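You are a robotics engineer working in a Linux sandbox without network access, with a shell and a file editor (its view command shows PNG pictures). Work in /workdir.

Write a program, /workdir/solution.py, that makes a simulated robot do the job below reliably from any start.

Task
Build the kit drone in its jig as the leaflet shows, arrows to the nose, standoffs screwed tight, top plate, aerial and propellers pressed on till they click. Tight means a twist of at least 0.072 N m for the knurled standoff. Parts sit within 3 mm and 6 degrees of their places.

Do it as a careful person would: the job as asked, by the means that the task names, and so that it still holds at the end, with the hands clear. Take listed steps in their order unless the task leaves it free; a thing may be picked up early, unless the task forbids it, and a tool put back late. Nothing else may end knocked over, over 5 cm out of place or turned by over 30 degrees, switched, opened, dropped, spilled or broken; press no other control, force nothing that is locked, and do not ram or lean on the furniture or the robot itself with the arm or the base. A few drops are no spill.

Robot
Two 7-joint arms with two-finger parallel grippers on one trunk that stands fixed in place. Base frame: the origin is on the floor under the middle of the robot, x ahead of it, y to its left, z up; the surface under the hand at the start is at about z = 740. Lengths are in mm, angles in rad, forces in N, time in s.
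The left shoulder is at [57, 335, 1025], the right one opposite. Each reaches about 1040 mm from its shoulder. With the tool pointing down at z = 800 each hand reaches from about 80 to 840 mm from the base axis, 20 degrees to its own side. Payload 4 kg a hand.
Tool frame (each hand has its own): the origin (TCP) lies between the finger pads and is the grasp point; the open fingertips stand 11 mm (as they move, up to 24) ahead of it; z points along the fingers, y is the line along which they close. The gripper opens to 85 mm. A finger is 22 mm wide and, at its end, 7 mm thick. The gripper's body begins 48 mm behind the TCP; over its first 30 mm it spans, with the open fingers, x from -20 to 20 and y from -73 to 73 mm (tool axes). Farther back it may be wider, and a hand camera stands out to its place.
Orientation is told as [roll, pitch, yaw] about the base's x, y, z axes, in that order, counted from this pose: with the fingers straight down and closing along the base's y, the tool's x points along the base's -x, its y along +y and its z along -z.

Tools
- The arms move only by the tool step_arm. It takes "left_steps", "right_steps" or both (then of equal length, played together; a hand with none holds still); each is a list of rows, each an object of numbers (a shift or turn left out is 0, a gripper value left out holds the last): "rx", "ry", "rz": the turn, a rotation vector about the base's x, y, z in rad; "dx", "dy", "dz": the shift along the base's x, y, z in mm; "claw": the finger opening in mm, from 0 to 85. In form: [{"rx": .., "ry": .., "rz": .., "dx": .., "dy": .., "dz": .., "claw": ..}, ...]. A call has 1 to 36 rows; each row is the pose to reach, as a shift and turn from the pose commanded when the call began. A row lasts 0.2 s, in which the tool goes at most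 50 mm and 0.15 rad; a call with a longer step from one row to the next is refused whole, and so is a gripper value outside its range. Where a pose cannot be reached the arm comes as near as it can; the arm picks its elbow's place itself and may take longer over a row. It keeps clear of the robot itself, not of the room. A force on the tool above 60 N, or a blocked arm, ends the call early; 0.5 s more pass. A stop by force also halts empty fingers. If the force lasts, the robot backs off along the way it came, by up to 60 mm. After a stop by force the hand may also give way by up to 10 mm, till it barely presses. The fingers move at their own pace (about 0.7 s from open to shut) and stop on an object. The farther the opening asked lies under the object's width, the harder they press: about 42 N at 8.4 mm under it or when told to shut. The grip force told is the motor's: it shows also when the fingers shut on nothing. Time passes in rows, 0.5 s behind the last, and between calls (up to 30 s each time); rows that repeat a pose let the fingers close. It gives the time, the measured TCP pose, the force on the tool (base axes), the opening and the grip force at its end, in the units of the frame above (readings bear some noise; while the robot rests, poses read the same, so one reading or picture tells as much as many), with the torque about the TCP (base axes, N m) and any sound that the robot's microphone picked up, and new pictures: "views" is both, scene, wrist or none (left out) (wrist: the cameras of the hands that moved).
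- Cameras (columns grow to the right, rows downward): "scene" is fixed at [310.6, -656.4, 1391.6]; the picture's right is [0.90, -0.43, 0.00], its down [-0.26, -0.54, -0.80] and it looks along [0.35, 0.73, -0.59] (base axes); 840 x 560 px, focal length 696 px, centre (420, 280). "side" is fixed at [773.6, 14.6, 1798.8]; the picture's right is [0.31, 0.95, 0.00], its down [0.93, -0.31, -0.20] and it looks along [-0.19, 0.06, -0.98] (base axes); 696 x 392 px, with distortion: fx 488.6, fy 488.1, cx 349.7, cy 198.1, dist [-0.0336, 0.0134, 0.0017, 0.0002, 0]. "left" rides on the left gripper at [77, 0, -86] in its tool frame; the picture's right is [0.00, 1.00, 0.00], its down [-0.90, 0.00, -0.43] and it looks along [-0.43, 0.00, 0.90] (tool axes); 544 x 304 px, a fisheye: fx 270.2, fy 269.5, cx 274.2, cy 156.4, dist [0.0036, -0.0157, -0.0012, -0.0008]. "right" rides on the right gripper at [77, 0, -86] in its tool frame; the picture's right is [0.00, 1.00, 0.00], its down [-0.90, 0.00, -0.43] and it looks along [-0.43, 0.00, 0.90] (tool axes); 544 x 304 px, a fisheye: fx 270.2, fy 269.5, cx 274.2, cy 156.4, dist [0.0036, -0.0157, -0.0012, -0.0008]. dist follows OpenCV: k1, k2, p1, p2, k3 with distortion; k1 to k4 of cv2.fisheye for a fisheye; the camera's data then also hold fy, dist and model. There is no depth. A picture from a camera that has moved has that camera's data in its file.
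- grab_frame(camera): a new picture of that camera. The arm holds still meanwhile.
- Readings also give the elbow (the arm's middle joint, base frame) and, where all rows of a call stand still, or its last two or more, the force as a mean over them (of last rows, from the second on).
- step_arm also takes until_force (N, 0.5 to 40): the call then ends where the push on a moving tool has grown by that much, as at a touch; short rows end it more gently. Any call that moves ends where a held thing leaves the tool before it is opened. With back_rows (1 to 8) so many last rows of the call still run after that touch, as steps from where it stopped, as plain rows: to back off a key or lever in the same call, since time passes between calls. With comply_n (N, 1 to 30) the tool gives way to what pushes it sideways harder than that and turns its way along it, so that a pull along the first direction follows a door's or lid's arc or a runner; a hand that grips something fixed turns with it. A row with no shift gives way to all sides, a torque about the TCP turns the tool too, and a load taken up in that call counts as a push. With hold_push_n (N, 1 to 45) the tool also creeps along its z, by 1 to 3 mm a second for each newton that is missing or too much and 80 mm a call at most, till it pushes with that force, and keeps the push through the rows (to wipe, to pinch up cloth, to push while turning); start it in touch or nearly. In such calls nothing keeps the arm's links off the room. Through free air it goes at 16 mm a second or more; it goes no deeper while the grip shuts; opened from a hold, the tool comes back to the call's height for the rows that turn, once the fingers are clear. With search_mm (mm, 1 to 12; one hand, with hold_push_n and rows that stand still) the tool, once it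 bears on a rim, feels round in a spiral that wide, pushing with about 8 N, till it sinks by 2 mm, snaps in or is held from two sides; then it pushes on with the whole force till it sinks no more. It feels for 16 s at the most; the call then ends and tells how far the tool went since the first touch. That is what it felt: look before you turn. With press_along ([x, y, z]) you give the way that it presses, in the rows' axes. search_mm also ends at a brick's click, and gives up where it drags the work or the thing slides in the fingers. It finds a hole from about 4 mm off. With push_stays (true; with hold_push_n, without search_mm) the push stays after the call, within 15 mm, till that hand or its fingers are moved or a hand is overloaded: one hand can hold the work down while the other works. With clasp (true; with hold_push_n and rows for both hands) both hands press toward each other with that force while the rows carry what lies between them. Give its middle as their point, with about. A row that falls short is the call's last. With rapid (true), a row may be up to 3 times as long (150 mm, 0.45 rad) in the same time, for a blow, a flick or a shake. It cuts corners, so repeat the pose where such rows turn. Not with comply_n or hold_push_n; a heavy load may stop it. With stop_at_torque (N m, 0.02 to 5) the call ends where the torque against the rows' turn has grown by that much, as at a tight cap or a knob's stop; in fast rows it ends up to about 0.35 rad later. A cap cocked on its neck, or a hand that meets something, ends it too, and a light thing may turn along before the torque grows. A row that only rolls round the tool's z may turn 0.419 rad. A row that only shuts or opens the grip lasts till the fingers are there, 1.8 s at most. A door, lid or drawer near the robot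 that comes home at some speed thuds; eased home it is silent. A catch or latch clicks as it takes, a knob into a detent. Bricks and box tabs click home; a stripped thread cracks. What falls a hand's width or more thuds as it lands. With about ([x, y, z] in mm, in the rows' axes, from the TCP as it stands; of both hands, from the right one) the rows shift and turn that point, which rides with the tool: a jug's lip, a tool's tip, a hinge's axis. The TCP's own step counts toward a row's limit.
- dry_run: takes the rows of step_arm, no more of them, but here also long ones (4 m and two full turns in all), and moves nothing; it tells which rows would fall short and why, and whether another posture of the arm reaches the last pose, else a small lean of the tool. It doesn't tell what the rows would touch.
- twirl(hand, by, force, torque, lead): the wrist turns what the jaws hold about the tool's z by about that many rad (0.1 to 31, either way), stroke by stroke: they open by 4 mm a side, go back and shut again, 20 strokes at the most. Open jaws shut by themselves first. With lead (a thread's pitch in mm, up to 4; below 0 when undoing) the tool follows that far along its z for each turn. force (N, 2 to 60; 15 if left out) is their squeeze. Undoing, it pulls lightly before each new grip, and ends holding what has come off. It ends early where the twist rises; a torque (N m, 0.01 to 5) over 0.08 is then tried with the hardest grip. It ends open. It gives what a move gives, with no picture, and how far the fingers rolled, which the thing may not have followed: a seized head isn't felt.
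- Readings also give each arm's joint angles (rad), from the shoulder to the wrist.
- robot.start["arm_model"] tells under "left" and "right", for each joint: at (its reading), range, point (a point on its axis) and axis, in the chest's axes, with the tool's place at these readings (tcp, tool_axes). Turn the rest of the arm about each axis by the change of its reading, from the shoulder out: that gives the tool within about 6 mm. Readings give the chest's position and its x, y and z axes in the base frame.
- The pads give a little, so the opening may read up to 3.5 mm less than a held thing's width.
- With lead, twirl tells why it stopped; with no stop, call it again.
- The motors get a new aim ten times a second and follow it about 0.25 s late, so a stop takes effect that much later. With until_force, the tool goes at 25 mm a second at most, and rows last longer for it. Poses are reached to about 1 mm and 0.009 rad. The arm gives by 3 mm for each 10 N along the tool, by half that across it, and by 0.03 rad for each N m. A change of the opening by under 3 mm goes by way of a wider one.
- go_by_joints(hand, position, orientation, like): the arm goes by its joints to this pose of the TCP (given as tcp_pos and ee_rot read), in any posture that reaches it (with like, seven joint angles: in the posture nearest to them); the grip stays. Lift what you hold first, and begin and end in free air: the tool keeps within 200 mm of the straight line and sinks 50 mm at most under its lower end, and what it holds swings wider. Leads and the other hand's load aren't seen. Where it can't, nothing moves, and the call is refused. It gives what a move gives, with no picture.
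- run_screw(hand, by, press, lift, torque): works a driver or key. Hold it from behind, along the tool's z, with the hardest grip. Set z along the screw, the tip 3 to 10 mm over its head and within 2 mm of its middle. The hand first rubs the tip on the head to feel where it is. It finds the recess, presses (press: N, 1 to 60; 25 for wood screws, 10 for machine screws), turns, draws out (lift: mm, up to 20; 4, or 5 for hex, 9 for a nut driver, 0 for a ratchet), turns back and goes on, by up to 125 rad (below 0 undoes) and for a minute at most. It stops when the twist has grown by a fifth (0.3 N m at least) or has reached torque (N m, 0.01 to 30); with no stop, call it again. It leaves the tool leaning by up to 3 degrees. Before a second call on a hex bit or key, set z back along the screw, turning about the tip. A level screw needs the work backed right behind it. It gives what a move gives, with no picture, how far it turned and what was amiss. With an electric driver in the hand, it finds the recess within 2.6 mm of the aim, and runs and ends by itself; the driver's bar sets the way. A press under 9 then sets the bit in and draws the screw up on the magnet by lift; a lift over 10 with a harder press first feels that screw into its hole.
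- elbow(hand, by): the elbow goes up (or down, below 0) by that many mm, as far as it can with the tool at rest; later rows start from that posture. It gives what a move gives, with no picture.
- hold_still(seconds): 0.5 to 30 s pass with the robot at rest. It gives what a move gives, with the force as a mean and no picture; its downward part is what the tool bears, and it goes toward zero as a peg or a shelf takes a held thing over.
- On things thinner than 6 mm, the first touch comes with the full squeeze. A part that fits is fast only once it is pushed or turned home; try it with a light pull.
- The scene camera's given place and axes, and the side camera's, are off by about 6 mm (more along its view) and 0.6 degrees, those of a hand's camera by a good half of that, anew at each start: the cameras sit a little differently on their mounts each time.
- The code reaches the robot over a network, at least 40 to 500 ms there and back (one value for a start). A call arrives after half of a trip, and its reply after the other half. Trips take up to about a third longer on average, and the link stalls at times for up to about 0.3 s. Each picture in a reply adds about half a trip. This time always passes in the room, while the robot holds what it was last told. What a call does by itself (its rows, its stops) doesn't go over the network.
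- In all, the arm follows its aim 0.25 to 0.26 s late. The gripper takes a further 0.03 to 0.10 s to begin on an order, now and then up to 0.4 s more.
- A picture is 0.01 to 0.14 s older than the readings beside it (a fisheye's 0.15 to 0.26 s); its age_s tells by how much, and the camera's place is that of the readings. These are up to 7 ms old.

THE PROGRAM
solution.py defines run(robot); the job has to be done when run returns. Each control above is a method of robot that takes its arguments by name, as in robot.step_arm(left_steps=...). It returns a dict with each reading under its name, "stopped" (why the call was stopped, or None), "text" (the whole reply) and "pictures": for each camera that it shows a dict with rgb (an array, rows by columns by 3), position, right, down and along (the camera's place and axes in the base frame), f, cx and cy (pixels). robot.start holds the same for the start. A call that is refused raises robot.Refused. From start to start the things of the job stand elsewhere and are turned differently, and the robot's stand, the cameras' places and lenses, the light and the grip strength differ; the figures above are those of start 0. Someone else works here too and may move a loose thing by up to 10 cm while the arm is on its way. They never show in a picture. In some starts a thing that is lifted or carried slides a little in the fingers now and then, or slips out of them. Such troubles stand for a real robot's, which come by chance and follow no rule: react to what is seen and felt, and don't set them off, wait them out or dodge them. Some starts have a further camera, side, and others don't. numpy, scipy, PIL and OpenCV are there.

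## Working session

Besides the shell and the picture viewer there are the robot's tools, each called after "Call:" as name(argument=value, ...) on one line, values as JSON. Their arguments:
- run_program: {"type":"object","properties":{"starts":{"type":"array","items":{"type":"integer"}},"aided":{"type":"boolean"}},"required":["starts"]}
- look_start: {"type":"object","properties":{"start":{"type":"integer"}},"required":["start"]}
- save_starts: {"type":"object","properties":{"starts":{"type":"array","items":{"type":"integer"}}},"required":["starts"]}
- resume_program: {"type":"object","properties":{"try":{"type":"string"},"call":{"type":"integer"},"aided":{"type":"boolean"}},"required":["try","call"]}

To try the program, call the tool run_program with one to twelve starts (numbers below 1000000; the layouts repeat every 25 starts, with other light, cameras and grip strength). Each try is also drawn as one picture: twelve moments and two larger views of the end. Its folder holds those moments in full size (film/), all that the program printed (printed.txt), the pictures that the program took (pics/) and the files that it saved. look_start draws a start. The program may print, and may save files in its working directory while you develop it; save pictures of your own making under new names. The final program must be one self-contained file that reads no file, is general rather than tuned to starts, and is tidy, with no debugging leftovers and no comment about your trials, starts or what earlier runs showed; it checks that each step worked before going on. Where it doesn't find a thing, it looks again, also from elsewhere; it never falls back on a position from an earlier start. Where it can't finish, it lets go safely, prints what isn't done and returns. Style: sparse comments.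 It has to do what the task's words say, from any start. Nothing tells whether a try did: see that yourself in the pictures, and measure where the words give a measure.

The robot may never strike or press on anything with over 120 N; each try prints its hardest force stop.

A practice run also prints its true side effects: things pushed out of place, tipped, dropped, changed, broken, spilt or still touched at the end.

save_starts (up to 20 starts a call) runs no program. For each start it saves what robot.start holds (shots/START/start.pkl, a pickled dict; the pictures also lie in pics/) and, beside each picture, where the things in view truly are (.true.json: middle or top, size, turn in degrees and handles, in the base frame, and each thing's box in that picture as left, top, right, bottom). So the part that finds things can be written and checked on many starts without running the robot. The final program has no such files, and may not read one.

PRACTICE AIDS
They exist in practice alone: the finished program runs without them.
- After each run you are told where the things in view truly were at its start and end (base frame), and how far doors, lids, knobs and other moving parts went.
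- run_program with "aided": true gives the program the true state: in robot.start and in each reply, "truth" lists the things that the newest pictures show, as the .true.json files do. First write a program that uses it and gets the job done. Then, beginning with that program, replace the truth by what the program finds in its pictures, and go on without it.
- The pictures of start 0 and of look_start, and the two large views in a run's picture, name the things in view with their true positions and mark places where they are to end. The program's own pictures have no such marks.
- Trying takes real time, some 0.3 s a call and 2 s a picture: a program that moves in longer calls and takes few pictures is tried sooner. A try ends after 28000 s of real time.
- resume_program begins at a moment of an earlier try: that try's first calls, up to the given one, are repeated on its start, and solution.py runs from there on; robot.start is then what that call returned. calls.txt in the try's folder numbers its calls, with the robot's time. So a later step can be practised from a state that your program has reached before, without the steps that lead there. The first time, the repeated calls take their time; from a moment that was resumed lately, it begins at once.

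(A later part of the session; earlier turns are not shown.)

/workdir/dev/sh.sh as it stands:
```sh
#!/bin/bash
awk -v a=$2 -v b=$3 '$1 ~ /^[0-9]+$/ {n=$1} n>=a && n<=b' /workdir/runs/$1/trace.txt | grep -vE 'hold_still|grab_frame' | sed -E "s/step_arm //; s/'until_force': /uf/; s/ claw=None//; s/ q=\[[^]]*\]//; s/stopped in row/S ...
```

Call:
run_program(starts=[219,220,221,200,204,210,216,217,213,208,212,218])

```text
start 219: the program ran to its end; ended at 2874 s after 1106 calls; force stops 0; side effects: none; picture: runs/024_start219/film.png
truly, at the start (base frame, mm): bottom plate middle [731.0, 161.0, 751.0], turned 0.0 degrees; motor arm middle [410.0, 24.0, 756.0], turned -98.0 degrees; motor arm middle [313.0, 126.0, 756.0], turned -94.0 degrees; motor arm middle [723.0, 419.0, 756.0], turned 178.0 degrees; motor arm middle [529.0, 332.0, 756.0], turned 176.0 degrees; motor board middle [539.0, 243.0, 744.0], turned 87.0 degrees; flight controller middle [653.0, 338.0, 744.0], turned -24.0 degrees; flight camera middle [795.0, 349.0, 749.0], turned 148.0 degrees; knurled standoff middle [368.0, 103.0, 756.0], turned 49.0 degrees; knurled standoff middle [685.0, -241.0, 756.0], turned 16.0 degrees; knurled standoff middle [405.0, -62.0, 756.0], turned -73.0 degrees; knurled standoff middle [416.0, -115.0, 756.0], turned 120.0 degrees; top plate middle [724.0, -12.0, 756.0], turned 2.0 degrees; plug-in aerial middle [721.0, -165.0, 784.0], turned -90.0 degrees; push-on propeller middle [516.0, -170.0, 761.0], turned -88.0 degrees; push-on propeller middle [477.0, -170.0, 761.0], turned -90.0 degrees
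truly, at the end (base frame, mm): bottom plate middle [564.0, 70.0, 761.0], turned -90.0 degrees; motor arm middle [503.0, 122.0, 769.0], turned 125.0 degrees; motor arm middle [503.0, 17.0, 769.0], turned -126.0 degrees; motor arm middle [619.0, 17.0, 769.0], turned -54.0 degrees; motor arm middle [618.0, 123.0, 769.0], turned 55.0 degrees; motor board middle [556.0, 88.0, 767.0], turned -68.0 degrees; flight controller middle [653.0, 338.0, 744.0], turned -24.0 degrees; flight camera middle [795.0, 349.0, 749.0], turned 148.0 degrees; knurled standoff middle [526.0, 89.0, 774.0], turned 50.0 degrees; knurled standoff middle [594.0, 89.0, 774.0], turned 33.0 degrees; knurled standoff middle [527.0, 51.0, 774.0], turned -74.0 degrees; knurled standoff middle [595.0, 51.0, 774.0], turned 115.0 degrees; top plate middle [724.0, -12.0, 756.0], turned 2.0 degrees; plug-in aerial middle [721.0, -165.0, 784.0], turned -90.0 degrees; push-on propeller middle [516.0, -170.0, 761.0], turned -88.0 degrees; push-on propeller middle [477.0, -170.0, 761.0], turned -90.0 degrees
Setback: the orange arm has slid in the fingers.
Setback: the orange arm has slid in the fingers.
Setback: the left hand did not get through (stopped in row 26 (left hand): the held thing left the tool; the commanded pose is now the measured one).
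Setback: the motor board was not where it had been.
done 9 2854.3 2663 244
Not fitted: motor board, flight controller, camera, top plate, aerial, orange propeller, orange propeller, blue propeller, blue propeller.

start 220: the program ran to its end; ended at 1752 s after 729 calls; force stops 0; side effects: none; picture: runs/024_start220/film.png
truly, at the start (base frame, mm): bottom plate middle [764.0, 129.0, 751.0], turned 15.0 degrees; motor arm middle [455.0, -36.0, 756.0], turned 111.0 degrees; motor arm middle [466.0, 244.0, 756.0], turned 123.0 degrees; motor arm middle [467.0, 415.0, 756.0], turned -98.0 degrees; motor arm middle [443.0, 122.0, 756.0], turned -155.0 degrees; motor board middle [659.0, 323.0, 744.0], turned 15.0 degrees; flight controller middle [740.0, 364.0, 744.0], turned 55.0 degrees; flight camera middle [634.0, 208.0, 749.0], turned -29.0 degrees; knurled standoff middle [735.0, -280.0, 756.0], turned -72.0 degrees; knurled standoff middle [661.0, 140.0, 756.0], turned 42.0 degrees; knurled standoff middle [649.0, -109.0, 756.0], turned -120.0 degrees; knurled standoff middle [733.0, -208.0, 756.0], turned -85.0 degrees; top plate middle [781.0, -70.0, 756.0], turned 5.0 degrees; plug-in aerial middle [771.0, -215.0, 784.0], turned -90.0 degrees; push-on propeller middle [565.0, -220.0, 761.0], turned -90.0 degrees; push-on propeller middle [527.0, -220.0, 761.0], turned -90.0 degrees
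truly, at the end (base frame, mm): bottom plate middle [614.0, 20.0, 761.0], turned -90.0 degrees; motor arm middle [554.0, 73.0, 769.0], turned 124.0 degrees; motor arm middle [668.0, 74.0, 769.0], turned 57.0 degrees; motor arm middle [669.0, -32.0, 769.0], turned -54.0 degrees; motor arm middle [553.0, -32.0, 769.0], turned -126.0 degrees; motor board middle [608.0, 23.0, 767.0], turned -102.0 degrees; flight controller middle [740.0, 364.0, 744.0], turned 55.0 degrees; flight camera middle [634.0, 208.0, 749.0], turned -29.0 degrees; knurled standoff middle [645.0, 39.0, 774.0], turned -59.0 degrees; knurled standoff middle [577.0, 39.0, 774.0], turned 18.0 degrees; knurled standoff middle [577.0, 2.0, 774.0], turned -124.0 degrees; knurled standoff middle [645.0, 1.0, 774.0], turned -90.0 degrees; top plate middle [781.0, -70.0, 756.0], turned 5.0 degrees; plug-in aerial middle [771.0, -215.0, 784.0], turned -90.0 degrees; push-on propeller middle [565.0, -220.0, 761.0], turned -90.0 degrees; push-on propeller middle [527.0, -220.0, 761.0], turned -90.0 degrees
Setback: the standoff has slid in the fingers.
Setback: the left hand did not get through (stopped in row 18 (left hand): the held thing left the tool; the commanded pose is now the measured one).
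Setback: the fingers did not close well on the motor board.
Setback: the fingers did not close well on the motor board.
Setback: there is no way to take the motor board.
Setback: there is no way to take the motor board.
Setback: there is no way to take the motor board.
Setback: there is no way to take the motor board.
Setback: there is no way to take the motor board.
Setback: there is no way to take the motor board.
done 9 1736.9 1911 168
Not fitted: motor board, flight controller, camera, top plate, aerial, orange propeller, orange propeller, blue propeller, blue propeller.

start 221: the program ran to its end; ended at 1819 s after 768 calls; force stops 0; side effects: none; picture: runs/024_start221/film.png
truly, at the start (base frame, mm): bottom plate middle [723.0, 88.0, 751.0], turned -1.0 degrees; motor arm middle [335.0, 48.0, 756.0], turned 174.0 degrees; motor arm middle [487.0, 124.0, 756.0], turned 13.0 degrees; motor arm middle [606.0, 166.0, 756.0], turned 29.0 degrees; motor arm middle [709.0, 301.0, 756.0], turned -27.0 degrees; motor board middle [425.0, 212.0, 744.0], turned 65.0 degrees; flight controller middle [401.0, -46.0, 744.0], turned -140.0 degrees; flight camera middle [575.0, 319.0, 749.0], turned 67.0 degrees; knurled standoff middle [714.0, -375.0, 756.0], turned -2.0 degrees; knurled standoff middle [422.0, -183.0, 756.0], turned -33.0 degrees; knurled standoff middle [370.0, -250.0, 756.0], turned -65.0 degrees; knurled standoff middle [672.0, -207.0, 756.0], turned -14.0 degrees; top plate middle [726.0, -120.0, 756.0], turned 0.0 degrees; plug-in aerial middle [721.0, -265.0, 784.0], turned -90.0 degrees; push-on propeller middle [515.0, -270.0, 761.0], turned -90.0 degrees; push-on propeller middle [477.0, -270.0, 761.0], turned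 -90.0 degrees
truly, at the end (base frame, mm): bottom plate middle [564.0, -30.0, 761.0], turned -90.0 degrees; motor arm middle [619.0, -82.0, 769.0], turned -55.0 degrees; motor arm middle [504.0, -83.0, 769.0], turned -124.0 degrees; motor arm middle [503.0, 23.0, 769.0], turned 123.0 degrees; motor arm middle [619.0, 22.0, 769.0], turned 53.0 degrees; motor board middle [560.0, -30.0, 757.0], turned -90.0 degrees; flight controller middle [561.0, -30.0, 765.0], turned -90.0 degrees; flight camera middle [500.0, -31.0, 763.0], turned -90.0 degrees; knurled standoff middle [594.0, -11.0, 774.0], turned 78.0 degrees; knurled standoff middle [527.0, -49.0, 774.0], turned -36.0 degrees; knurled standoff middle [595.0, -49.0, 774.0], turned -66.0 degrees; knurled standoff middle [526.0, -11.0, 774.0], turned -14.0 degrees; top plate middle [553.0, -30.0, 789.0], turned -90.0 degrees; plug-in aerial middle [625.0, -29.0, 793.0], turned -65.0 degrees; push-on propeller middle [484.0, 52.0, 781.0], turned -55.0 degrees; push-on propeller middle [484.0, -112.0, 781.0], turned -124.0 degrees
Setback: the fingers did not close well on the motor board.
Setback: the motor board was not where it had been.
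done 18 1794.1 2052 117
The drone is built.

start 200: the program ran to its end; ended at 1496 s after 712 calls; force stops 0; side effects: none; picture: runs/024_start200/film.png
truly, at the start (base frame, mm): bottom plate middle [782.0, 226.0, 751.0], turned 4.0 degrees; motor arm middle [525.0, 272.0, 756.0], turned -100.0 degrees; motor arm middle [454.0, 158.0, 756.0], turned -103.0 degrees; motor arm middle [624.0, 299.0, 756.0], turned 152.0 degrees; motor arm middle [720.0, 422.0, 756.0], turned 74.0 degrees; motor board middle [603.0, 207.0, 744.0], turned 59.0 degrees; flight controller middle [337.0, 306.0, 744.0], turned 11.0 degrees; flight camera middle [665.0, 219.0, 749.0], turned 116.0 degrees; knurled standoff middle [710.0, -337.0, 756.0], turned -71.0 degrees; knurled standoff middle [709.0, -63.0, 756.0], turned -155.0 degrees; knurled standoff middle [456.0, -140.0, 756.0], turned 129.0 degrees; knurled standoff middle [818.0, -128.0, 756.0], turned -158.0 degrees; top plate middle [776.0, -20.0, 756.0], turned 0.0 degrees; plug-in aerial middle [771.0, -165.0, 784.0], turned -90.0 degrees; push-on propeller middle [565.0, -170.0, 761.0], turned -90.0 degrees; push-on propeller middle [527.0, -170.0, 761.0], turned -90.0 degrees
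truly, at the end (base frame, mm): bottom plate middle [614.0, 70.0, 761.0], turned -90.0 degrees; motor arm middle [553.0, 123.0, 769.0], turned 124.0 degrees; motor arm middle [553.0, 18.0, 769.0], turned -126.0 degrees; motor arm middle [669.0, 18.0, 769.0], turned -56.0 degrees; motor arm middle [669.0, 123.0, 769.0], turned 54.0 degrees; motor board middle [611.0, 70.0, 757.0], turned -90.0 degrees; flight controller middle [611.0, 71.0, 765.0], turned -90.0 degrees; flight camera middle [551.0, 70.0, 763.0], turned -89.0 degrees; knurled standoff middle [645.0, 90.0, 774.0], turned -59.0 degrees; knurled standoff middle [577.0, 51.0, 774.0], turned -167.0 degrees; knurled standoff middle [577.0, 89.0, 774.0], turned 124.0 degrees; knurled standoff middle [645.0, 52.0, 774.0], turned -157.0 degrees; top plate middle [603.0, 70.0, 789.0], turned -90.0 degrees; plug-in aerial middle [675.0, 71.0, 793.0], turned -67.0 degrees; push-on propeller middle [534.0, 152.0, 781.0], turned -56.0 degrees; push-on propeller middle [533.0, -11.0, 781.0], turned 55.0 degrees
Setback: the standoff has moved.
done 18 1492.9 1822 106
The drone is built.

start 204: the program ran to its end; ended at 1236 s after 585 calls; force stops 0; side effects: none; picture: runs/024_start204/film.png
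truly, at the start (base frame, mm): bottom plate middle [815.0, 174.0, 751.0], turned 9.0 degrees; motor arm middle [562.0, -123.0, 756.0], turned 8.0 degrees; motor arm middle [632.0, 282.0, 756.0], turned 74.0 degrees; motor arm middle [647.0, 180.0, 756.0], turned 169.0 degrees; motor arm middle [432.0, 73.0, 756.0], turned -67.0 degrees; motor board middle [512.0, 9.0, 744.0], turned -46.0 degrees; flight controller middle [696.0, 266.0, 744.0], turned 101.0 degrees; flight camera middle [533.0, 109.0, 749.0], turned 159.0 degrees; knurled standoff middle [473.0, -81.0, 756.0], turned -155.0 degrees; knurled standoff middle [699.0, -118.0, 756.0], turned -47.0 degrees; knurled standoff middle [544.0, 62.0, 756.0], turned -171.0 degrees; knurled standoff middle [507.0, -224.0, 756.0], turned -126.0 degrees; top plate middle [823.0, -69.0, 756.0], turned -2.0 degrees; plug-in aerial middle [821.0, -215.0, 784.0], turned -90.0 degrees; push-on propeller middle [615.0, -220.0, 761.0], turned -90.0 degrees; push-on propeller middle [577.0, -220.0, 761.0], turned -90.0 degrees
truly, at the end (base frame, mm): bottom plate middle [664.0, 20.0, 761.0], turned -90.0 degrees; motor arm middle [415.0, -170.0, 756.0], turned -90.0 degrees; motor arm middle [632.0, 282.0, 756.0], turned 74.0 degrees; motor arm middle [603.0, 73.0, 769.0], turned 125.0 degrees; motor arm middle [604.0, -32.0, 769.0], turned -124.0 degrees; motor board middle [512.0, 9.0, 744.0], turned -46.0 degrees; flight controller middle [696.0, 266.0, 744.0], turned 101.0 degrees; flight camera middle [533.0, 109.0, 749.0], turned 159.0 degrees; knurled standoff middle [473.0, -81.0, 756.0], turned -155.0 degrees; knurled standoff middle [699.0, -118.0, 756.0], turned -47.0 degrees; knurled standoff middle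 [544.0, 62.0, 756.0], turned -171.0 degrees; knurled standoff middle [507.0, -224.0, 756.0], turned -126.0 degrees; top plate middle [823.0, -69.0, 756.0], turned -2.0 degrees; plug-in aerial middle [821.0, -215.0, 784.0], turned -90.0 degrees; push-on propeller middle [615.0, -220.0, 761.0], turned -90.0 degrees; push-on propeller middle [577.0, -220.0, 761.0], turned -90.0 degrees
Setback: the fingers did not close well on the blue arm.
Setback: the orange arm has slid in the fingers.
Setback: the orange arm has slid in the fingers.
Setback: the orange arm has slid in the fingers.
Setback: the orange arm has slid in the fingers.
Setback: the orange arm has slid in the fingers.
Setback: the orange arm has slid in the fingers.
Setback: the orange arm has slid in the fingers.
Setback: the orange arm has slid in the fingers.
Setback: the orange arm has slid in the fingers.
done 3 1215.0 1179 132
Not fitted: orange arm, blue arm, standoff, standoff, standoff, standoff, motor board, flight controller, camera, top plate, aerial, orange propeller, orange propeller, blue propeller, blue propeller.

start 210: the program ran to its end; ended at 1696 s after 799 calls; force stops 0; side effects: none; picture: runs/024_start210/film.png
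truly, at the start (base frame, mm): bottom plate middle [784.0, -59.0, 751.0], turned 1.0 degrees; motor arm middle [517.0, 131.0, 756.0], turned -55.0 degrees; motor arm middle [631.0, 126.0, 756.0], turned 65.0 degrees; motor arm middle [689.0, 246.0, 756.0], turned -114.0 degrees; motor arm middle [405.0, -133.0, 756.0], turned -127.0 degrees; motor board middle [751.0, 92.0, 744.0], turned -180.0 degrees; flight controller middle [604.0, 23.0, 744.0], turned -89.0 degrees; flight camera middle [878.0, 137.0, 749.0], turned 139.0 degrees; knurled standoff middle [675.0, 32.0, 756.0], turned -68.0 degrees; knurled standoff middle [497.0, -272.0, 756.0], turned -129.0 degrees; knurled standoff middle [758.0, -316.0, 756.0], turned -111.0 degrees; knurled standoff middle [610.0, -247.0, 756.0], turned -125.0 degrees; top plate middle [781.0, -224.0, 756.0], turned -6.0 degrees; plug-in aerial middle [771.0, -365.0, 784.0], turned -90.0 degrees; push-on propeller middle [565.0, -370.0, 761.0], turned -90.0 degrees; push-on propeller middle [466.0, -359.0, 745.0], turned -91.0 degrees
truly, at the end (base frame, mm): bottom plate middle [614.0, -129.0, 761.0], turned -90.0 degrees; motor arm middle [554.0, -77.0, 769.0], turned 124.0 degrees; motor arm middle [669.0, -78.0, 769.0], turned 53.0 degrees; motor arm middle [668.0, -182.0, 769.0], turned -55.0 degrees; motor arm middle [554.0, -183.0, 769.0], turned -123.0 degrees; motor board middle [611.0, -130.0, 757.0], turned -90.0 degrees; flight controller middle [611.0, -129.0, 765.0], turned -90.0 degrees; flight camera middle [551.0, -129.0, 763.0], turned -90.0 degrees; knurled standoff middle [577.0, -110.0, 774.0], turned -97.0 degrees; knurled standoff middle [645.0, -148.0, 774.0], turned -149.0 degrees; knurled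 standoff middle [645.0, -110.0, 774.0], turned -99.0 degrees; knurled standoff middle [577.0, -148.0, 774.0], turned -131.0 degrees; top plate middle [603.0, -129.0, 789.0], turned -90.0 degrees; plug-in aerial middle [675.0, -129.0, 793.0], turned -70.0 degrees; push-on propeller middle [534.0, -48.0, 781.0], turned -55.0 degrees; push-on propeller middle [690.0, -50.0, 781.0], turned -124.0 degrees
done 18 1691.6 1922 101
The drone is built.

start 216: the program ran to its end; ended at 2763 s after 1147 calls; force stops 0; side effects: none; picture: runs/024_start216/film.png
truly, at the start (base frame, mm): bottom plate middle [787.0, 63.0, 751.0], turned 6.0 degrees; motor arm middle [549.0, 282.0, 756.0], turned 9.0 degrees; motor arm middle [364.0, 32.0, 756.0], turned -101.0 degrees; motor arm middle [490.0, 189.0, 756.0], turned -110.0 degrees; motor arm middle [434.0, -76.0, 756.0], turned -34.0 degrees; motor board middle [838.0, 226.0, 744.0], turned -35.0 degrees; flight controller middle [523.0, 76.0, 744.0], turned 37.0 degrees; flight camera middle [644.0, 100.0, 749.0], turned -70.0 degrees; knurled standoff middle [368.0, -168.0, 756.0], turned 110.0 degrees; knurled standoff middle [763.0, -76.0, 756.0], turned 46.0 degrees; knurled standoff middle [618.0, -220.0, 756.0], turned -172.0 degrees; knurled standoff middle [724.0, -239.0, 756.0], turned 101.0 degrees; top plate middle [776.0, -170.0, 756.0], turned 0.0 degrees; plug-in aerial middle [771.0, -315.0, 784.0], turned -90.0 degrees; push-on propeller middle [565.0, -320.0, 761.0], turned -90.0 degrees; push-on propeller middle [497.0, -325.0, 745.0], turned -86.0 degrees
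truly, at the end (base frame, mm): bottom plate middle [614.0, -80.0, 761.0], turned -90.0 degrees; motor arm middle [669.0, -132.0, 769.0], turned -53.0 degrees; motor arm middle [553.0, -132.0, 769.0], turned -125.0 degrees; motor arm middle [554.0, -26.0, 769.0], turned 123.0 degrees; motor arm middle [668.0, -28.0, 769.0], turned 55.0 degrees; motor board middle [513.0, 162.0, 759.0], turned -107.0 degrees; flight controller middle [523.0, 76.0, 744.0], turned 37.0 degrees; flight camera middle [644.0, 100.0, 749.0], turned -70.0 degrees; knurled standoff middle [645.0, -61.0, 774.0], turned 102.0 degrees; knurled standoff middle [577.0, -61.0, 774.0], turned 20.0 degrees; knurled standoff middle [576.0, -99.0, 774.0], turned -176.0 degrees; knurled standoff middle [644.0, -99.0, 774.0], turned 107.0 degrees; top plate middle [776.0, -170.0, 756.0], turned 0.0 degrees; plug-in aerial middle [771.0, -315.0, 784.0], turned -90.0 degrees; push-on propeller middle [565.0, -320.0, 761.0], turned -90.0 degrees; push-on propeller middle [497.0, -325.0, 745.0], turned -86.0 degrees
Setback: the bottom plate has slid in the fingers.
Setback: the bottom plate has slid in the fingers.
Setback: the blue arm has slid in the fingers.
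Setback: the blue arm did not come up.
Setback: the orange arm has slid in the fingers.
Setback: the standoff has slid in the fingers.
Setback: the left hand did not get through (stopped in row 4 (left hand): the held thing left the tool; the commanded pose is now the measured one).
Setback: the motor board was not where it had been.
done 9 2739.9 2642 282
Not fitted: motor board, flight controller, camera, top plate, aerial, orange propeller, orange propeller, blue propeller, blue propeller.

start 217: the program ran to its end; ended at 1494 s after 745 calls; force stops 0; side effects: none; picture: runs/024_start217/film.png
truly, at the start (base frame, mm): bottom plate middle [758.0, -21.0, 751.0], turned -174.0 degrees; motor arm middle [398.0, -260.0, 756.0], turned 11.0 degrees; motor arm middle [429.0, -125.0, 756.0], turned 109.0 degrees; motor arm middle [599.0, 195.0, 756.0], turned -11.0 degrees; motor arm middle [375.0, -2.0, 756.0], turned -7.0 degrees; motor board middle [565.0, 86.0, 744.0], turned 11.0 degrees; flight controller middle [506.0, 13.0, 744.0], turned -18.0 degrees; flight camera middle [819.0, 158.0, 749.0], turned 94.0 degrees; knurled standoff middle [764.0, -447.0, 756.0], turned -75.0 degrees; knurled standoff middle [820.0, -355.0, 756.0], turned 163.0 degrees; knurled standoff middle [695.0, -275.0, 756.0], turned -44.0 degrees; knurled standoff middle [879.0, -371.0, 756.0], turned -71.0 degrees; top plate middle [777.0, -223.0, 756.0], turned -5.0 degrees; plug-in aerial middle [771.0, -365.0, 784.0], turned -90.0 degrees; push-on propeller middle [565.0, -370.0, 761.0], turned -90.0 degrees; push-on propeller middle [527.0, -370.0, 761.0], turned -90.0 degrees
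truly, at the end (base frame, mm): bottom plate middle [614.0, -130.0, 761.0], turned -90.0 degrees; motor arm middle [554.0, -78.0, 769.0], turned 126.0 degrees; motor arm middle [554.0, -182.0, 769.0], turned -126.0 degrees; motor arm middle [670.0, -182.0, 769.0], turned -53.0 degrees; motor arm middle [669.0, -77.0, 769.0], turned 54.0 degrees; motor board middle [612.0, -129.0, 757.0], turned -90.0 degrees; flight controller middle [612.0, -130.0, 765.0], turned -90.0 degrees; flight camera middle [552.0, -130.0, 763.0], turned -90.0 degrees; knurled standoff middle [646.0, -149.0, 774.0], turned -73.0 degrees; knurled standoff middle [577.0, -111.0, 774.0], turned 95.0 degrees; knurled standoff middle [578.0, -149.0, 774.0], turned -46.0 degrees; knurled standoff middle [645.0, -111.0, 774.0], turned -34.0 degrees; top plate middle [603.0, -130.0, 789.0], turned -90.0 degrees; plug-in aerial middle [676.0, -130.0, 793.0], turned -66.0 degrees; push-on propeller middle [533.0, -49.0, 781.0], turned -56.0 degrees; push-on propeller middle [533.0, -210.0, 781.0], turned -124.0 degrees
Setback: the standoff has slid in the fingers.
done 18 1489.1 1862 109
The drone is built.

start 213: the program ran to its end; ended at 2086 s after 876 calls; force stops 0; side effects: none; picture: runs/024_start213/film.png
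truly, at the start (base frame, mm): bottom plate middle [730.0, 38.0, 751.0], turned 0.0 degrees; motor arm middle [377.0, -163.0, 756.0], turned 0.0 degrees; motor arm middle [458.0, 334.0, 756.0], turned -157.0 degrees; motor arm middle [664.0, 204.0, 756.0], turned 115.0 degrees; motor arm middle [517.0, 165.0, 756.0], turned -112.0 degrees; motor board middle [630.0, 104.0, 744.0], turned -171.0 degrees; flight controller middle [728.0, 377.0, 744.0], turned -150.0 degrees; flight camera middle [811.0, 232.0, 749.0], turned -61.0 degrees; knurled standoff middle [309.0, -223.0, 756.0], turned 74.0 degrees; knurled standoff middle [367.0, -41.0, 756.0], turned -71.0 degrees; knurled standoff middle [681.0, -321.0, 756.0], turned 41.0 degrees; knurled standoff middle [436.0, -388.0, 756.0], turned 150.0 degrees; top plate middle [726.0, -120.0, 756.0], turned 0.0 degrees; plug-in aerial middle [721.0, -265.0, 784.0], turned -90.0 degrees; push-on propeller middle [515.0, -270.0, 761.0], turned -90.0 degrees; push-on propeller middle [439.0, -280.0, 745.0], turned -68.0 degrees
truly, at the end (base frame, mm): bottom plate middle [564.0, -30.0, 761.0], turned -90.0 degrees; motor arm middle [504.0, 23.0, 769.0], turned 125.0 degrees; motor arm middle [618.0, 23.0, 769.0], turned 57.0 degrees; motor arm middle [620.0, -82.0, 769.0], turned -52.0 degrees; motor arm middle [504.0, -83.0, 769.0], turned -123.0 degrees; motor board middle [562.0, -30.0, 757.0], turned -90.0 degrees; flight controller middle [561.0, -30.0, 765.0], turned -90.0 degrees; flight camera middle [501.0, -29.0, 763.0], turned -90.0 degrees; knurled standoff middle [528.0, -10.0, 774.0], turned 45.0 degrees; knurled standoff middle [527.0, -48.0, 774.0], turned -60.0 degrees; knurled standoff middle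 [595.0, -49.0, 774.0], turned 39.0 degrees; knurled standoff middle [596.0, -11.0, 774.0], turned 152.0 degrees; top plate middle [553.0, -30.0, 789.0], turned -90.0 degrees; plug-in aerial middle [626.0, -30.0, 794.0], turned -68.0 degrees; push-on propeller middle [484.0, 51.0, 781.0], turned -56.0 degrees; push-on propeller middle [485.0, -112.0, 781.0], turned 55.0 degrees
Setback: the bottom plate has slid in the fingers.
Setback: the orange arm has slid in the fingers.
Setback: the top plate has slid in the fingers.
done 18 2080.3 2221 114
The drone is built.

start 208: the program ran to its end; ended at 2153 s after 944 calls; force stops 0; side effects: none; picture: runs/024_start208/film.png
truly, at the start (base frame, mm): bottom plate middle [781.0, 11.0, 751.0], turned 0.0 degrees; motor arm middle [453.0, 52.0, 756.0], turned 75.0 degrees; motor arm middle [512.0, 211.0, 756.0], turned -172.0 degrees; motor arm middle [753.0, 149.0, 756.0], turned -58.0 degrees; motor arm middle [613.0, 160.0, 756.0], turned -78.0 degrees; motor board middle [777.0, 295.0, 744.0], turned 48.0 degrees; flight controller middle [677.0, 320.0, 744.0], turned 107.0 degrees; flight camera middle [610.0, 72.0, 749.0], turned -85.0 degrees; knurled standoff middle [663.0, -221.0, 756.0], turned -80.0 degrees; knurled standoff middle [459.0, -102.0, 756.0], turned -117.0 degrees; knurled standoff middle [744.0, -424.0, 756.0], turned -137.0 degrees; knurled standoff middle [390.0, -280.0, 756.0], turned 161.0 degrees; top plate middle [771.0, -171.0, 756.0], turned 2.0 degrees; plug-in aerial middle [771.0, -315.0, 784.0], turned -90.0 degrees; push-on propeller middle [565.0, -320.0, 761.0], turned -90.0 degrees; push-on propeller middle [527.0, -320.0, 761.0], turned -90.0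 degrees
truly, at the end (base frame, mm): bottom plate middle [614.0, -80.0, 761.0], turned -90.0 degrees; motor arm middle [554.0, -27.0, 769.0], turned 122.0 degrees; motor arm middle [668.0, -27.0, 769.0], turned 55.0 degrees; motor arm middle [668.0, -133.0, 769.0], turned -56.0 degrees; motor arm middle [553.0, -133.0, 769.0], turned -125.0 degrees; motor board middle [611.0, -80.0, 757.0], turned -90.0 degrees; flight controller middle [611.0, -80.0, 765.0], turned -89.0 degrees; flight camera middle [551.0, -80.0, 763.0], turned -90.0 degrees; knurled standoff middle [576.0, -61.0, 774.0], turned -86.0 degrees; knurled standoff middle [577.0, -99.0, 774.0], turned -119.0 degrees; knurled standoff middle [644.0, -61.0, 774.0], turned -121.0 degrees; knurled standoff middle [645.0, -99.0, 774.0], turned 158.0 degrees; top plate middle [603.0, -80.0, 789.0], turned -90.0 degrees; plug-in aerial middle [674.0, -80.0, 794.0], turned 20.0 degrees; push-on propeller middle [536.0, 3.0, 781.0], turned -55.0 degrees; push-on propeller middle [533.0, -161.0, 781.0], turned -125.0 degrees
Setback: the bottom plate has slid in the fingers.
Setback: the blue arm has slid in the fingers.
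Setback: the blue arm has slid in the fingers.
Setback: the orange arm has slid in the fingers.
Setback: the aerial was not where it had been.
done 18 2147.9 2366 118
The drone is built.

start 212: the program ran to its end; ended at 2746 s after 596 calls; force stops 0; side effects: none; picture: runs/024_start212/film.png
truly, at the start (base frame, mm): bottom plate middle [717.0, 122.0, 751.0], turned 9.0 degrees; motor arm middle [611.0, 382.0, 756.0], turned 35.0 degrees; motor arm middle [692.0, 281.0, 756.0], turned -178.0 degrees; motor arm middle [382.0, 168.0, 756.0], turned -120.0 degrees; motor arm middle [398.0, 52.0, 756.0], turned 52.0 degrees; motor board middle [568.0, 170.0, 744.0], turned 161.0 degrees; flight controller middle [812.0, 276.0, 744.0], turned -36.0 degrees; flight camera middle [741.0, 353.0, 749.0], turned -121.0 degrees; knurled standoff middle [769.0, -285.0, 756.0], turned 158.0 degrees; knurled standoff middle [368.0, -38.0, 756.0], turned 165.0 degrees; knurled standoff middle [597.0, -314.0, 756.0], turned -115.0 degrees; knurled standoff middle [631.0, -120.0, 756.0], turned 143.0 degrees; top plate middle [726.0, -70.0, 756.0], turned 0.0 degrees; plug-in aerial middle [721.0, -215.0, 784.0], turned -90.0 degrees; push-on propeller middle [515.0, -220.0, 761.0], turned -90.0 degrees; push-on propeller middle [477.0, -220.0, 761.0], turned -90.0 degrees
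truly, at the end (base frame, mm): bottom plate middle [564.0, 20.0, 761.0], turned -90.0 degrees; motor arm middle [619.0, -32.0, 770.0], turned -54.0 degrees; motor arm middle [617.0, 73.0, 769.0], turned 57.0 degrees; motor arm middle [502.0, 72.0, 770.0], turned 128.0 degrees; motor arm middle [501.0, -31.0, 769.0], turned -129.0 degrees; motor board middle [568.0, 170.0, 744.0], turned 161.0 degrees; flight controller middle [812.0, 276.0, 744.0], turned -36.0 degrees; flight camera middle [741.0, 353.0, 749.0], turned -121.0 degrees; knurled standoff middle [769.0, -285.0, 756.0], turned 158.0 degrees; knurled standoff middle [368.0, -38.0, 756.0], turned 165.0 degrees; knurled standoff middle [597.0, -314.0, 756.0], turned -115.0 degrees; knurled standoff middle [526.0, 1.0, 774.0], turned 108.0 degrees; top plate middle [726.0, -70.0, 756.0], turned 0.0 degrees; plug-in aerial middle [721.0, -215.0, 784.0], turned -90.0 degrees; push-on propeller middle [515.0, -220.0, 761.0], turned -90.0 degrees; push-on propeller middle [477.0, -220.0, 761.0], turned -90.0 degrees
Setback: the blue arm has slid in the fingers.
done 5 2741.1 3161 116
Not fitted: standoff, standoff, standoff, standoff, motor board, flight controller, camera, top plate, aerial, orange propeller, orange propeller, blue propeller, blue propeller.

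start 218: the program ran to its end; ended at 1700 s after 731 calls; force stops 0; side effects: none; picture: runs/024_start218/film.png
truly, at the start (base frame, mm): bottom plate middle [772.0, 149.0, 751.0], turned 7.0 degrees; motor arm middle [357.0, 102.0, 756.0], turned 106.0 degrees; motor arm middle [612.0, -150.0, 756.0], turned -175.0 degrees; motor arm middle [639.0, 206.0, 756.0], turned 125.0 degrees; motor arm middle [526.0, 129.0, 756.0], turned -16.0 degrees; motor board middle [433.0, 85.0, 744.0], turned 124.0 degrees; flight controller middle [828.0, 268.0, 744.0], turned -154.0 degrees; flight camera middle [565.0, 317.0, 749.0], turned 174.0 degrees; knurled standoff middle [478.0, -15.0, 756.0], turned -70.0 degrees; knurled standoff middle [485.0, -110.0, 756.0], turned -27.0 degrees; knurled standoff middle [767.0, -201.0, 756.0], turned 109.0 degrees; knurled standoff middle [465.0, -288.0, 756.0], turned -7.0 degrees; top plate middle [782.0, -115.0, 756.0], turned 2.0 degrees; plug-in aerial middle [771.0, -265.0, 784.0], turned -90.0 degrees; push-on propeller middle [565.0, -270.0, 761.0], turned -90.0 degrees; push-on propeller middle [527.0, -270.0, 761.0], turned -90.0 degrees
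truly, at the end (base frame, mm): bottom plate middle [614.0, -30.0, 761.0], turned -90.0 degrees; motor arm middle [668.0, -83.0, 769.0], turned -56.0 degrees; motor arm middle [669.0, 23.0, 769.0], turned 54.0 degrees; motor arm middle [553.0, 23.0, 769.0], turned 126.0 degrees; motor arm middle [554.0, -83.0, 769.0], turned -123.0 degrees; motor board middle [611.0, -30.0, 757.0], turned -90.0 degrees; flight controller middle [611.0, -30.0, 765.0], turned -90.0 degrees; flight camera middle [551.0, -29.0, 763.0], turned -90.0 degrees; knurled standoff middle [577.0, -48.0, 774.0], turned -78.0 degrees; knurled standoff middle [577.0, -10.0, 774.0], turned -51.0 degrees; knurled standoff middle [645.0, -49.0, 774.0], turned 105.0 degrees; knurled standoff middle [645.0, -11.0, 774.0], turned 3.0 degrees; top plate middle [603.0, -30.0, 789.0], turned -90.0 degrees; plug-in aerial middle [675.0, -30.0, 793.0], turned -65.0 degrees; push-on propeller middle [532.0, 51.0, 781.0], turned -56.0 degrees; push-on propeller middle [535.0, -112.0, 781.0], turned -125.0 degrees
done 18 1694.4 1947 105
The drone is built.
```

```bash
cd /workdir; cp -r src tmp/src24; for s in 219 220 216 221; do echo == $s; grep -n 'CHECKPOINT 9' runs/024_start$s/trace.txt; n=$(grep 'CHECKPOINT 9' runs/024_start$s/trace.txt | awk '{print $5}'); bash dev/sh.sh 024_start$s $n $((n+24)) 200; done
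```

```text
== 219
605:# CHECKPOINT 9 call 474 t 1235.3
# inspect standoff 0.73 [-0.55 0.19 0.25 -0. -0. -2.69]
# CHECKPOINT 9 call 474 t 1235.3
# plan motor board left 0.81 0.00 w=37.6
475 left n=4 d=[-56.02 154.31 -29.91] claw=85.0 p=[540.1,241.4,824.0] r=[0.004,0.004,-2.765] F=[-0.1,0.9,0.5] M=[-0.02,-0.01,0.0] o=85.0 g=0.1 
478 left n=12 d=[-0.04 0.08 0. ] claw=85.0 p=[539.9,243.3,823.5] r=[0.002,0.0,-1.164] F=[-0.3,-0.2,-0.5] M=[-0.01,0.0,0.01] o=85.0 g=0.1 
# spot motor board True 0.65 [539.14 242.9 740.67] yaw=-3.3 tilt=0.0 [0.11 0.1 0.43]
# plan motor board left 0.81 0.00 w=37.6
481 left n=4 d=[-0.04 -0.08 -9.34] claw=51.6 p=[541.3,242.0,814.0] r=[-0.003,-0.001,-1.63] F=[0.2,-0.2,0.0] M=[-0.03,0.0,0.01] o=52.1 g=0.0 
# hover motor board 0.68 [-0.18 0.33 0.01 -0.01 -0. -0.06]
484 left n=10 {uf4} d=[ -0.4 0.2 -49.88] p=[539.6,243.3,763.1] r=[-0.005,0.0,-1.627] F=[0.0,0.6,0.0] M=[0.0,0.0,0.0] o=52.1 g=0.2 
485 left n=2 d=[0. 0. 0.] claw=28.6 p=[539.8,243.2,763.6] r=[-0.003,0.0,-1.627] F=[0.3,0.1,0.7] M=[0.03,-0.01,-0.01] o=38.0 g=29.4 
# taken motor board 0.64 [ 0.53 0.17 0.01 -0.15 0.25 0.05] 487
488 left n=5 {uf15} d=[ 0. 0. 25.] p=[539.4,242.5,789.6] r=[-0.003,0.0,-1.628] F=[-0.9,0.1,-0.5] M=[0.01,0.02,-0.01] o=38.0 g=29.4 
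489 left n=27 d=[ 21.67 -173.33 17.85] p=[560.1,78.9,839.1] r=[-0.002,0.002,1.74] F=[-0.5,0.1,0.0] M=[0.07,0.0,-0.02] o=28.8 g=0.1 ST 26 : the held thing left the tool; the commanded pose is now the m
# SETBACK the left hand did not get through (ST 26 : the held thing left the tool; the commanded pose is now the measured one)
490 left n=2 d=[0. 0. 0.] claw=40.8 p=[560.9,79.4,838.7] r=[-0.004,0.0,1.742] F=[0.7,0.3,-0.1] M=[0.0,0.0,-0.01] o=40.6 g=0.0 
491 left n=5 d=[-0.13 0.1 40. ] p=[560.2,79.2,879.0] r=[-0.002,0.0,1.742] F=[0.1,0.4,-0.9] M=[0.02,0.02,-0.02] o=40.6 g=0.1 
492 left n=11 d=[ -0. 0.01 -50.07] p=[560.8,78.9,828.3] r=[0.004,-0.002,-3.051] F=[-0.3,0.0,-0.3] M=[0.04,0.0,-0.02] o=85.4 g=0.1 
495 left n=12 d=[-0.27 0.09 0.27] claw=85.0 p=[560.8,79.4,828.9] r=[0.002,0.0,1.632] F=[-0.1,0.0,-0.7] M=[-0.01,-0.01,0.0] o=85.4 g=0.0 
# spot motor board True 0.43 [551.57 88.1 758.96] yaw=-161.4 tilt=18.5 [-8.25 9.09 13.75]
498 left n=14 d=[-0.21 -0.08 0.02] claw=85.0 p=[559.7,79.4,829.5] r=[-0.005,0.002,0.038] F=[-0.7,-0.5,0.4] M=[-0.01,0.01,0.0] o=85.4 g=0.0 
== 220
574:# CHECKPOINT 9 call 450 t 1115.6
# inspect standoff 0.69 [-0.76 0.39 -0.11 -0. -0.01 0.72]
# CHECKPOINT 9 call 450 t 1115.6
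# plan motor board left 1.32 0.00 w=37.6
451 right n=15 d=[-221.74 -597.26 145.86] p=[420.0,-560.7,999.2] r=[-0.003,-0.002,2.332] F=[0.1,0.0,1.0] M=[-0.03,0.02,-0.02] o=84.7 g=0.0 
452 left n=10 {uf5} d=[ 238.63 -236.81 -175.91] claw=85.0 p=[657.6,322.8,824.0] r=[-0.004,-0.002,-1.396] F=[0.1,0.3,-0.2] M=[0.02,-0.02,-0.02] o=85.0 g=0.0 
455 left n=12 d=[ 0.05 0.01 -0.01] claw=85.0 p=[658.9,323.8,823.8] r=[-0.002,0.0,-2.993] F=[0.8,0.3,0.3] M=[-0.01,0.0,-0.01] o=85.0 g=0.1 
# spot motor board True 0.71 [658.68 323.17 740.14] yaw=-75.3 tilt=0.0 [ 0.07 -0.06 0.06]
# plan motor board left 1.15 0.00 w=37.6
458 left n=1 d=[-0.04 -0.27 -9.41] claw=51.6 p=[658.5,322.5,814.6] r=[-0.002,0.0,-2.883] F=[-1.3,-0.7,0.1] M=[0.01,0.0,0.01] o=51.1 g=0.0 
# hover motor board 0.71 [-0. -0.01 0.01 0. -0.01 -0.01]
461 left n=11 {uf4} d=[ 0. 0.08 -50.04] p=[657.6,323.1,764.1] r=[-0.002,0.0,-2.883] F=[0.4,-0.3,0.4] M=[0.02,0.0,0.01] o=51.1 g=0.2 
462 left n=2 d=[0. 0. 0.] claw=28.6 p=[657.7,323.1,764.4] r=[-0.002,0.0,-2.885] F=[-0.8,-0.4,0.4] M=[-0.02,-0.01,0.04] o=38.0 g=26.7 
# taken motor board 0.68 [-0.03 0.28 0. -0. 0.38 -0.05] 464
465 left n=5 {uf15} d=[ 0. 0. 25.] p=[658.4,323.0,789.3] r=[-0.002,0.0,-2.883] F=[-0.6,0.3,-0.3] M=[0.03,-0.04,0.02] o=38.0 g=26.7 
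466 left n=18 d=[ -47.51 -302.25 18.75] p=[611.5,23.5,837.7] r=[0.004,-0.003,1.59] F=[-1.0,0.5,-1.8] M=[0.0,-0.01,0.01] o=28.6 g=0.1 ST 18 : the held thing left the tool; the commanded pose is now the
# SETBACK the left hand did not get through (ST 18 : the held thing left the tool; the commanded pose is now the measured one)
467 left n=2 d=[0. 0. 0.] claw=40.6 p=[611.5,23.7,838.7] r=[0.0,-0.002,1.59] F=[0.3,-0.1,0.9] M=[-0.01,0.02,-0.02] o=40.3 g=0.1 
468 left n=5 d=[ 0.18 -0.11 40. ] p=[611.3,23.2,878.4] r=[0.0,-0.002,1.59] F=[-0.5,-0.2,-0.6] M=[-0.01,0.04,0.0] o=40.3 g=0.1 
469 left n=12 d=[ -0.02 -0.45 -49.19] p=[611.5,22.8,828.6] r=[-0.002,-0.002,-0.007] F=[-0.2,0.4,0.2] M=[0.0,-0.01,0.04] o=85.3 g=0.0 
472 left n=12 d=[-0.03 0.01 0.14] claw=85.0 p=[611.6,22.4,829.2] r=[0.003,0.0,1.59] F=[-0.3,0.5,-0.4] M=[0.0,-0.01,0.0] o=85.3 g=0.0 
# spot motor board True 0.59 [607.58 24.32 762.41] yaw=169.7 tilt=20.9 [-4. 1.15 17.2 ]
== 216
723:# CHECKPOINT 9 call 562 t 1301.2
# inspect standoff 0.63 [-0.02 -0.07 0.81 -0. 0.01 -3.94]
# CHECKPOINT 9 call 562 t 1301.2
# plan motor board left 2.75 0.36 w=37.6
563 right n=13 d=[-224.61 -499.38 146.48] p=[419.4,-561.5,1001.2] r=[-0.005,-0.004,1.932] F=[0.5,0.1,-0.6] M=[0.01,0.0,0.02] o=84.9 g=0.0 
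564 left n=15 {uf5} d=[ 397.85 -331.58 -178.97] p=[822.8,227.8,821.5] r=[0.136,0.206,-2.702] F=[0.0,0.6,0.7] M=[0.0,0.01,0.02] o=85.2 g=0.0 
567 left n=14 d=[-0.21 0.03 -0.03] claw=85.0 p=[819.6,226.1,819.9] r=[-0.22,0.124,1.948] F=[0.8,0.6,-1.2] M=[-0.01,-0.01,-0.03] o=85.2 g=0.0 
# spot motor board True 0.71 [837.62 225.92 739.67] yaw=-124.7 tilt=0.0 [0.03 0.23 0.19]
# plan motor board left 0.60 0.55 w=37.6
570 left n=7 d=[14.81 2.38 -3.1 ] claw=51.6 p=[836.3,229.6,817.6] r=[0.0,0.449,2.541] F=[0.2,0.7,0.0] M=[0.03,-0.01,0.02] o=51.1 g=0.0 
# hover motor board 0.71 [-0.03 -0.07 0.01 -0. 0. 0.09]
573 left n=11 {uf4} d=[ -0.96 -0.53 -50.39] p=[834.7,227.0,766.3] r=[0.009,0.45,2.541] F=[0.2,-0.4,0.2] M=[0.01,0.0,0.01] o=51.1 g=0.1 
574 left n=2 d=[0. 0. 0.] claw=28.6 p=[834.7,227.0,766.7] r=[0.009,0.452,2.541] F=[-0.2,0.8,1.0] M=[0.0,-0.02,0.0] o=37.8 g=20.9 
# taken motor board 0.64 [-0.16 0.05 0.01 0.07 -2.19 -0.1 ] 576
577 left n=5 {uf15} d=[ 0. 0. 25.] p=[834.5,228.3,790.9] r=[0.009,0.45,2.541] F=[0.1,-0.1,0.6] M=[-0.02,-0.04,0.0] o=37.8 g=20.5 
578 left n=15 d=[-304.2 -49.73 -4.69] p=[531.6,179.0,786.7] r=[0.004,0.454,1.572] F=[-0.2,0.1,-0.1] M=[-0.02,-0.03,-0.02] o=37.8 g=20.8 
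579 left n=9 {uf3} d=[ -0.08 -0.04 -21. ] p=[531.0,178.5,767.5] r=[0.001,0.456,1.571] F=[1.4,-0.9,2.2] M=[-0.09,-0.03,-0.01] o=37.8 g=21.0 
580 left n=1 d=[0. 0. 1.32] p=[530.1,179.3,767.4] r=[0.003,0.454,1.573] F=[-0.9,0.4,-0.3] M=[-0.02,0.05,-0.01] o=37.8 g=21.1 
581 left n=2 d=[0. 0. 0.] claw=51.6 p=[530.1,179.2,767.4] r=[0.003,0.454,1.573] F=[-0.7,-1.0,-0.1] M=[-0.01,-0.03,0.02] o=51.9 g=0.0 
582 left n=4 d=[ 0.02 15.31 31.47] p=[530.5,194.3,798.5] r=[0.003,0.454,1.573] F=[0.4,-0.2,0.5] M=[-0.02,0.02,0.02] o=51.9 g=0.1 
# plan motor board left 1.18 0.01 w=37.6
583 left n=15 d=[ -0.27 -17.9 25.93] p=[530.0,174.8,824.6] r=[0.004,-0.002,0.182] F=[0.5,0.1,-0.1] M=[-0.06,-0.03,-0.03] o=85.1 g=0.0 
586 left n=12 d=[ 0.01 0.26 -0.02] claw=85.0 p=[529.8,175.6,824.3] r=[0.0,-0.002,1.779] F=[0.0,0.3,0.2] M=[-0.01,0.0,-0.01] o=85.1 g=0.3 
== 221
549:# CHECKPOINT 9 call 431 t 1192.2
# inspect standoff 0.67 [-0.5 0.3 0.07 -0. 0. 1.42]
# CHECKPOINT 9 call 431 t 1192.2
# plan motor board left 1.20 0.00 w=37.6
432 right n=14 d=[-174.37 -549.33 145.72] p=[420.8,-561.0,1002.7] r=[-0.005,-0.005,1.93] F=[0.8,1.2,-0.1] M=[-0.04,0.05,-0.02] o=85.1 g=0.1 
433 left n=9 {uf5} d=[ 4.59 -348.12 -175.58] claw=85.0 p=[423.1,210.6,820.7] r=[-0.003,0.002,2.99] F=[-0.2,-0.2,0.1] M=[0.04,-0.03,0.04] o=85.2 g=0.1 
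436 left n=12 d=[0.1 0.06 0.22] claw=85.0 p=[422.2,212.8,821.3] r=[0.003,0.002,-1.694] F=[0.5,-0.6,0.1] M=[0.04,-0.02,0.01] o=85.2 g=0.1 
# spot motor board True 0.62 [424.65 212.1 739.87] yaw=-25.3 tilt=0.0 [ 0.16 0.15 -0.33]
# plan motor board left 1.06 0.00 w=37.6
439 left n=3 d=[ 2.52 -1.03 -7.07] claw=51.6 p=[426.5,212.6,814.4] r=[0.002,0.002,-2.012] F=[-0.5,0.3,-1.1] M=[-0.01,-0.05,0.01] o=52.1 g=0.1 
# hover motor board 0.67 [-0.15 0.26 0.02 -0.01 -0. 0.03]
442 left n=11 {uf4} d=[ -0.86 -0.43 -50.04] p=[425.0,211.6,764.0] r=[0.0,0.002,-2.009] F=[-0.5,0.0,-0.3] M=[-0.01,-0.01,0.04] o=52.1 g=0.0 
443 left n=2 d=[0. 0. 0.] claw=28.6 p=[425.1,211.5,763.9] r=[0.0,0.002,-2.009] F=[0.1,0.7,-0.2] M=[0.01,0.02,-0.01] o=28.1 g=0.1 
# taken motor board 0.04 [ 0.19 -0.34 -0. -0.01 -4.31 2.02] 445
# SETBACK the fingers did not close well on the motor board
446 left n=2 d=[0. 0. 0.] claw=40.1 p=[425.1,211.5,764.0] r=[0.0,0.002,-2.009] F=[-0.2,0.2,0.3] M=[-0.02,-0.01,0.0] o=39.9 g=0.0 
447 left n=5 d=[-0.01 -0.02 40. ] p=[424.9,211.2,805.2] r=[0.002,0.002,-2.011] F=[0.1,-0.9,-0.3] M=[-0.02,-0.01,0.02] o=39.9 g=0.0 
# plan motor board left 1.19 0.00 w=37.6
448 left n=14 d=[-0.07 0.2 19.41] p=[425.0,211.4,823.4] r=[-0.005,0.0,2.588] F=[0.0,-0.6,-0.1] M=[0.03,0.0,-0.01] o=85.0 g=0.1 
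451 left n=12 d=[-0.05 0.08 0.12] claw=85.0 p=[425.3,210.5,823.5] r=[-0.002,0.0,0.984] F=[-0.5,-0.8,-0.3] M=[-0.02,0.01,0.0] o=85.0 g=0.1 
# spot motor board True 0.09 [425.4 212.43 741.34] yaw=-18.7 tilt=0.0 [0.72 0.3 1.28]
454 left n=23 d=[-0.11 0.26 0.08] claw=85.0 p=[424.0,212.2,823.5] r=[-0.002,0.0,-2.095] F=[-0.1,-0.7,0.2] M=[0.03,-0.02,-0.01] o=85.0 g=0.1 
```

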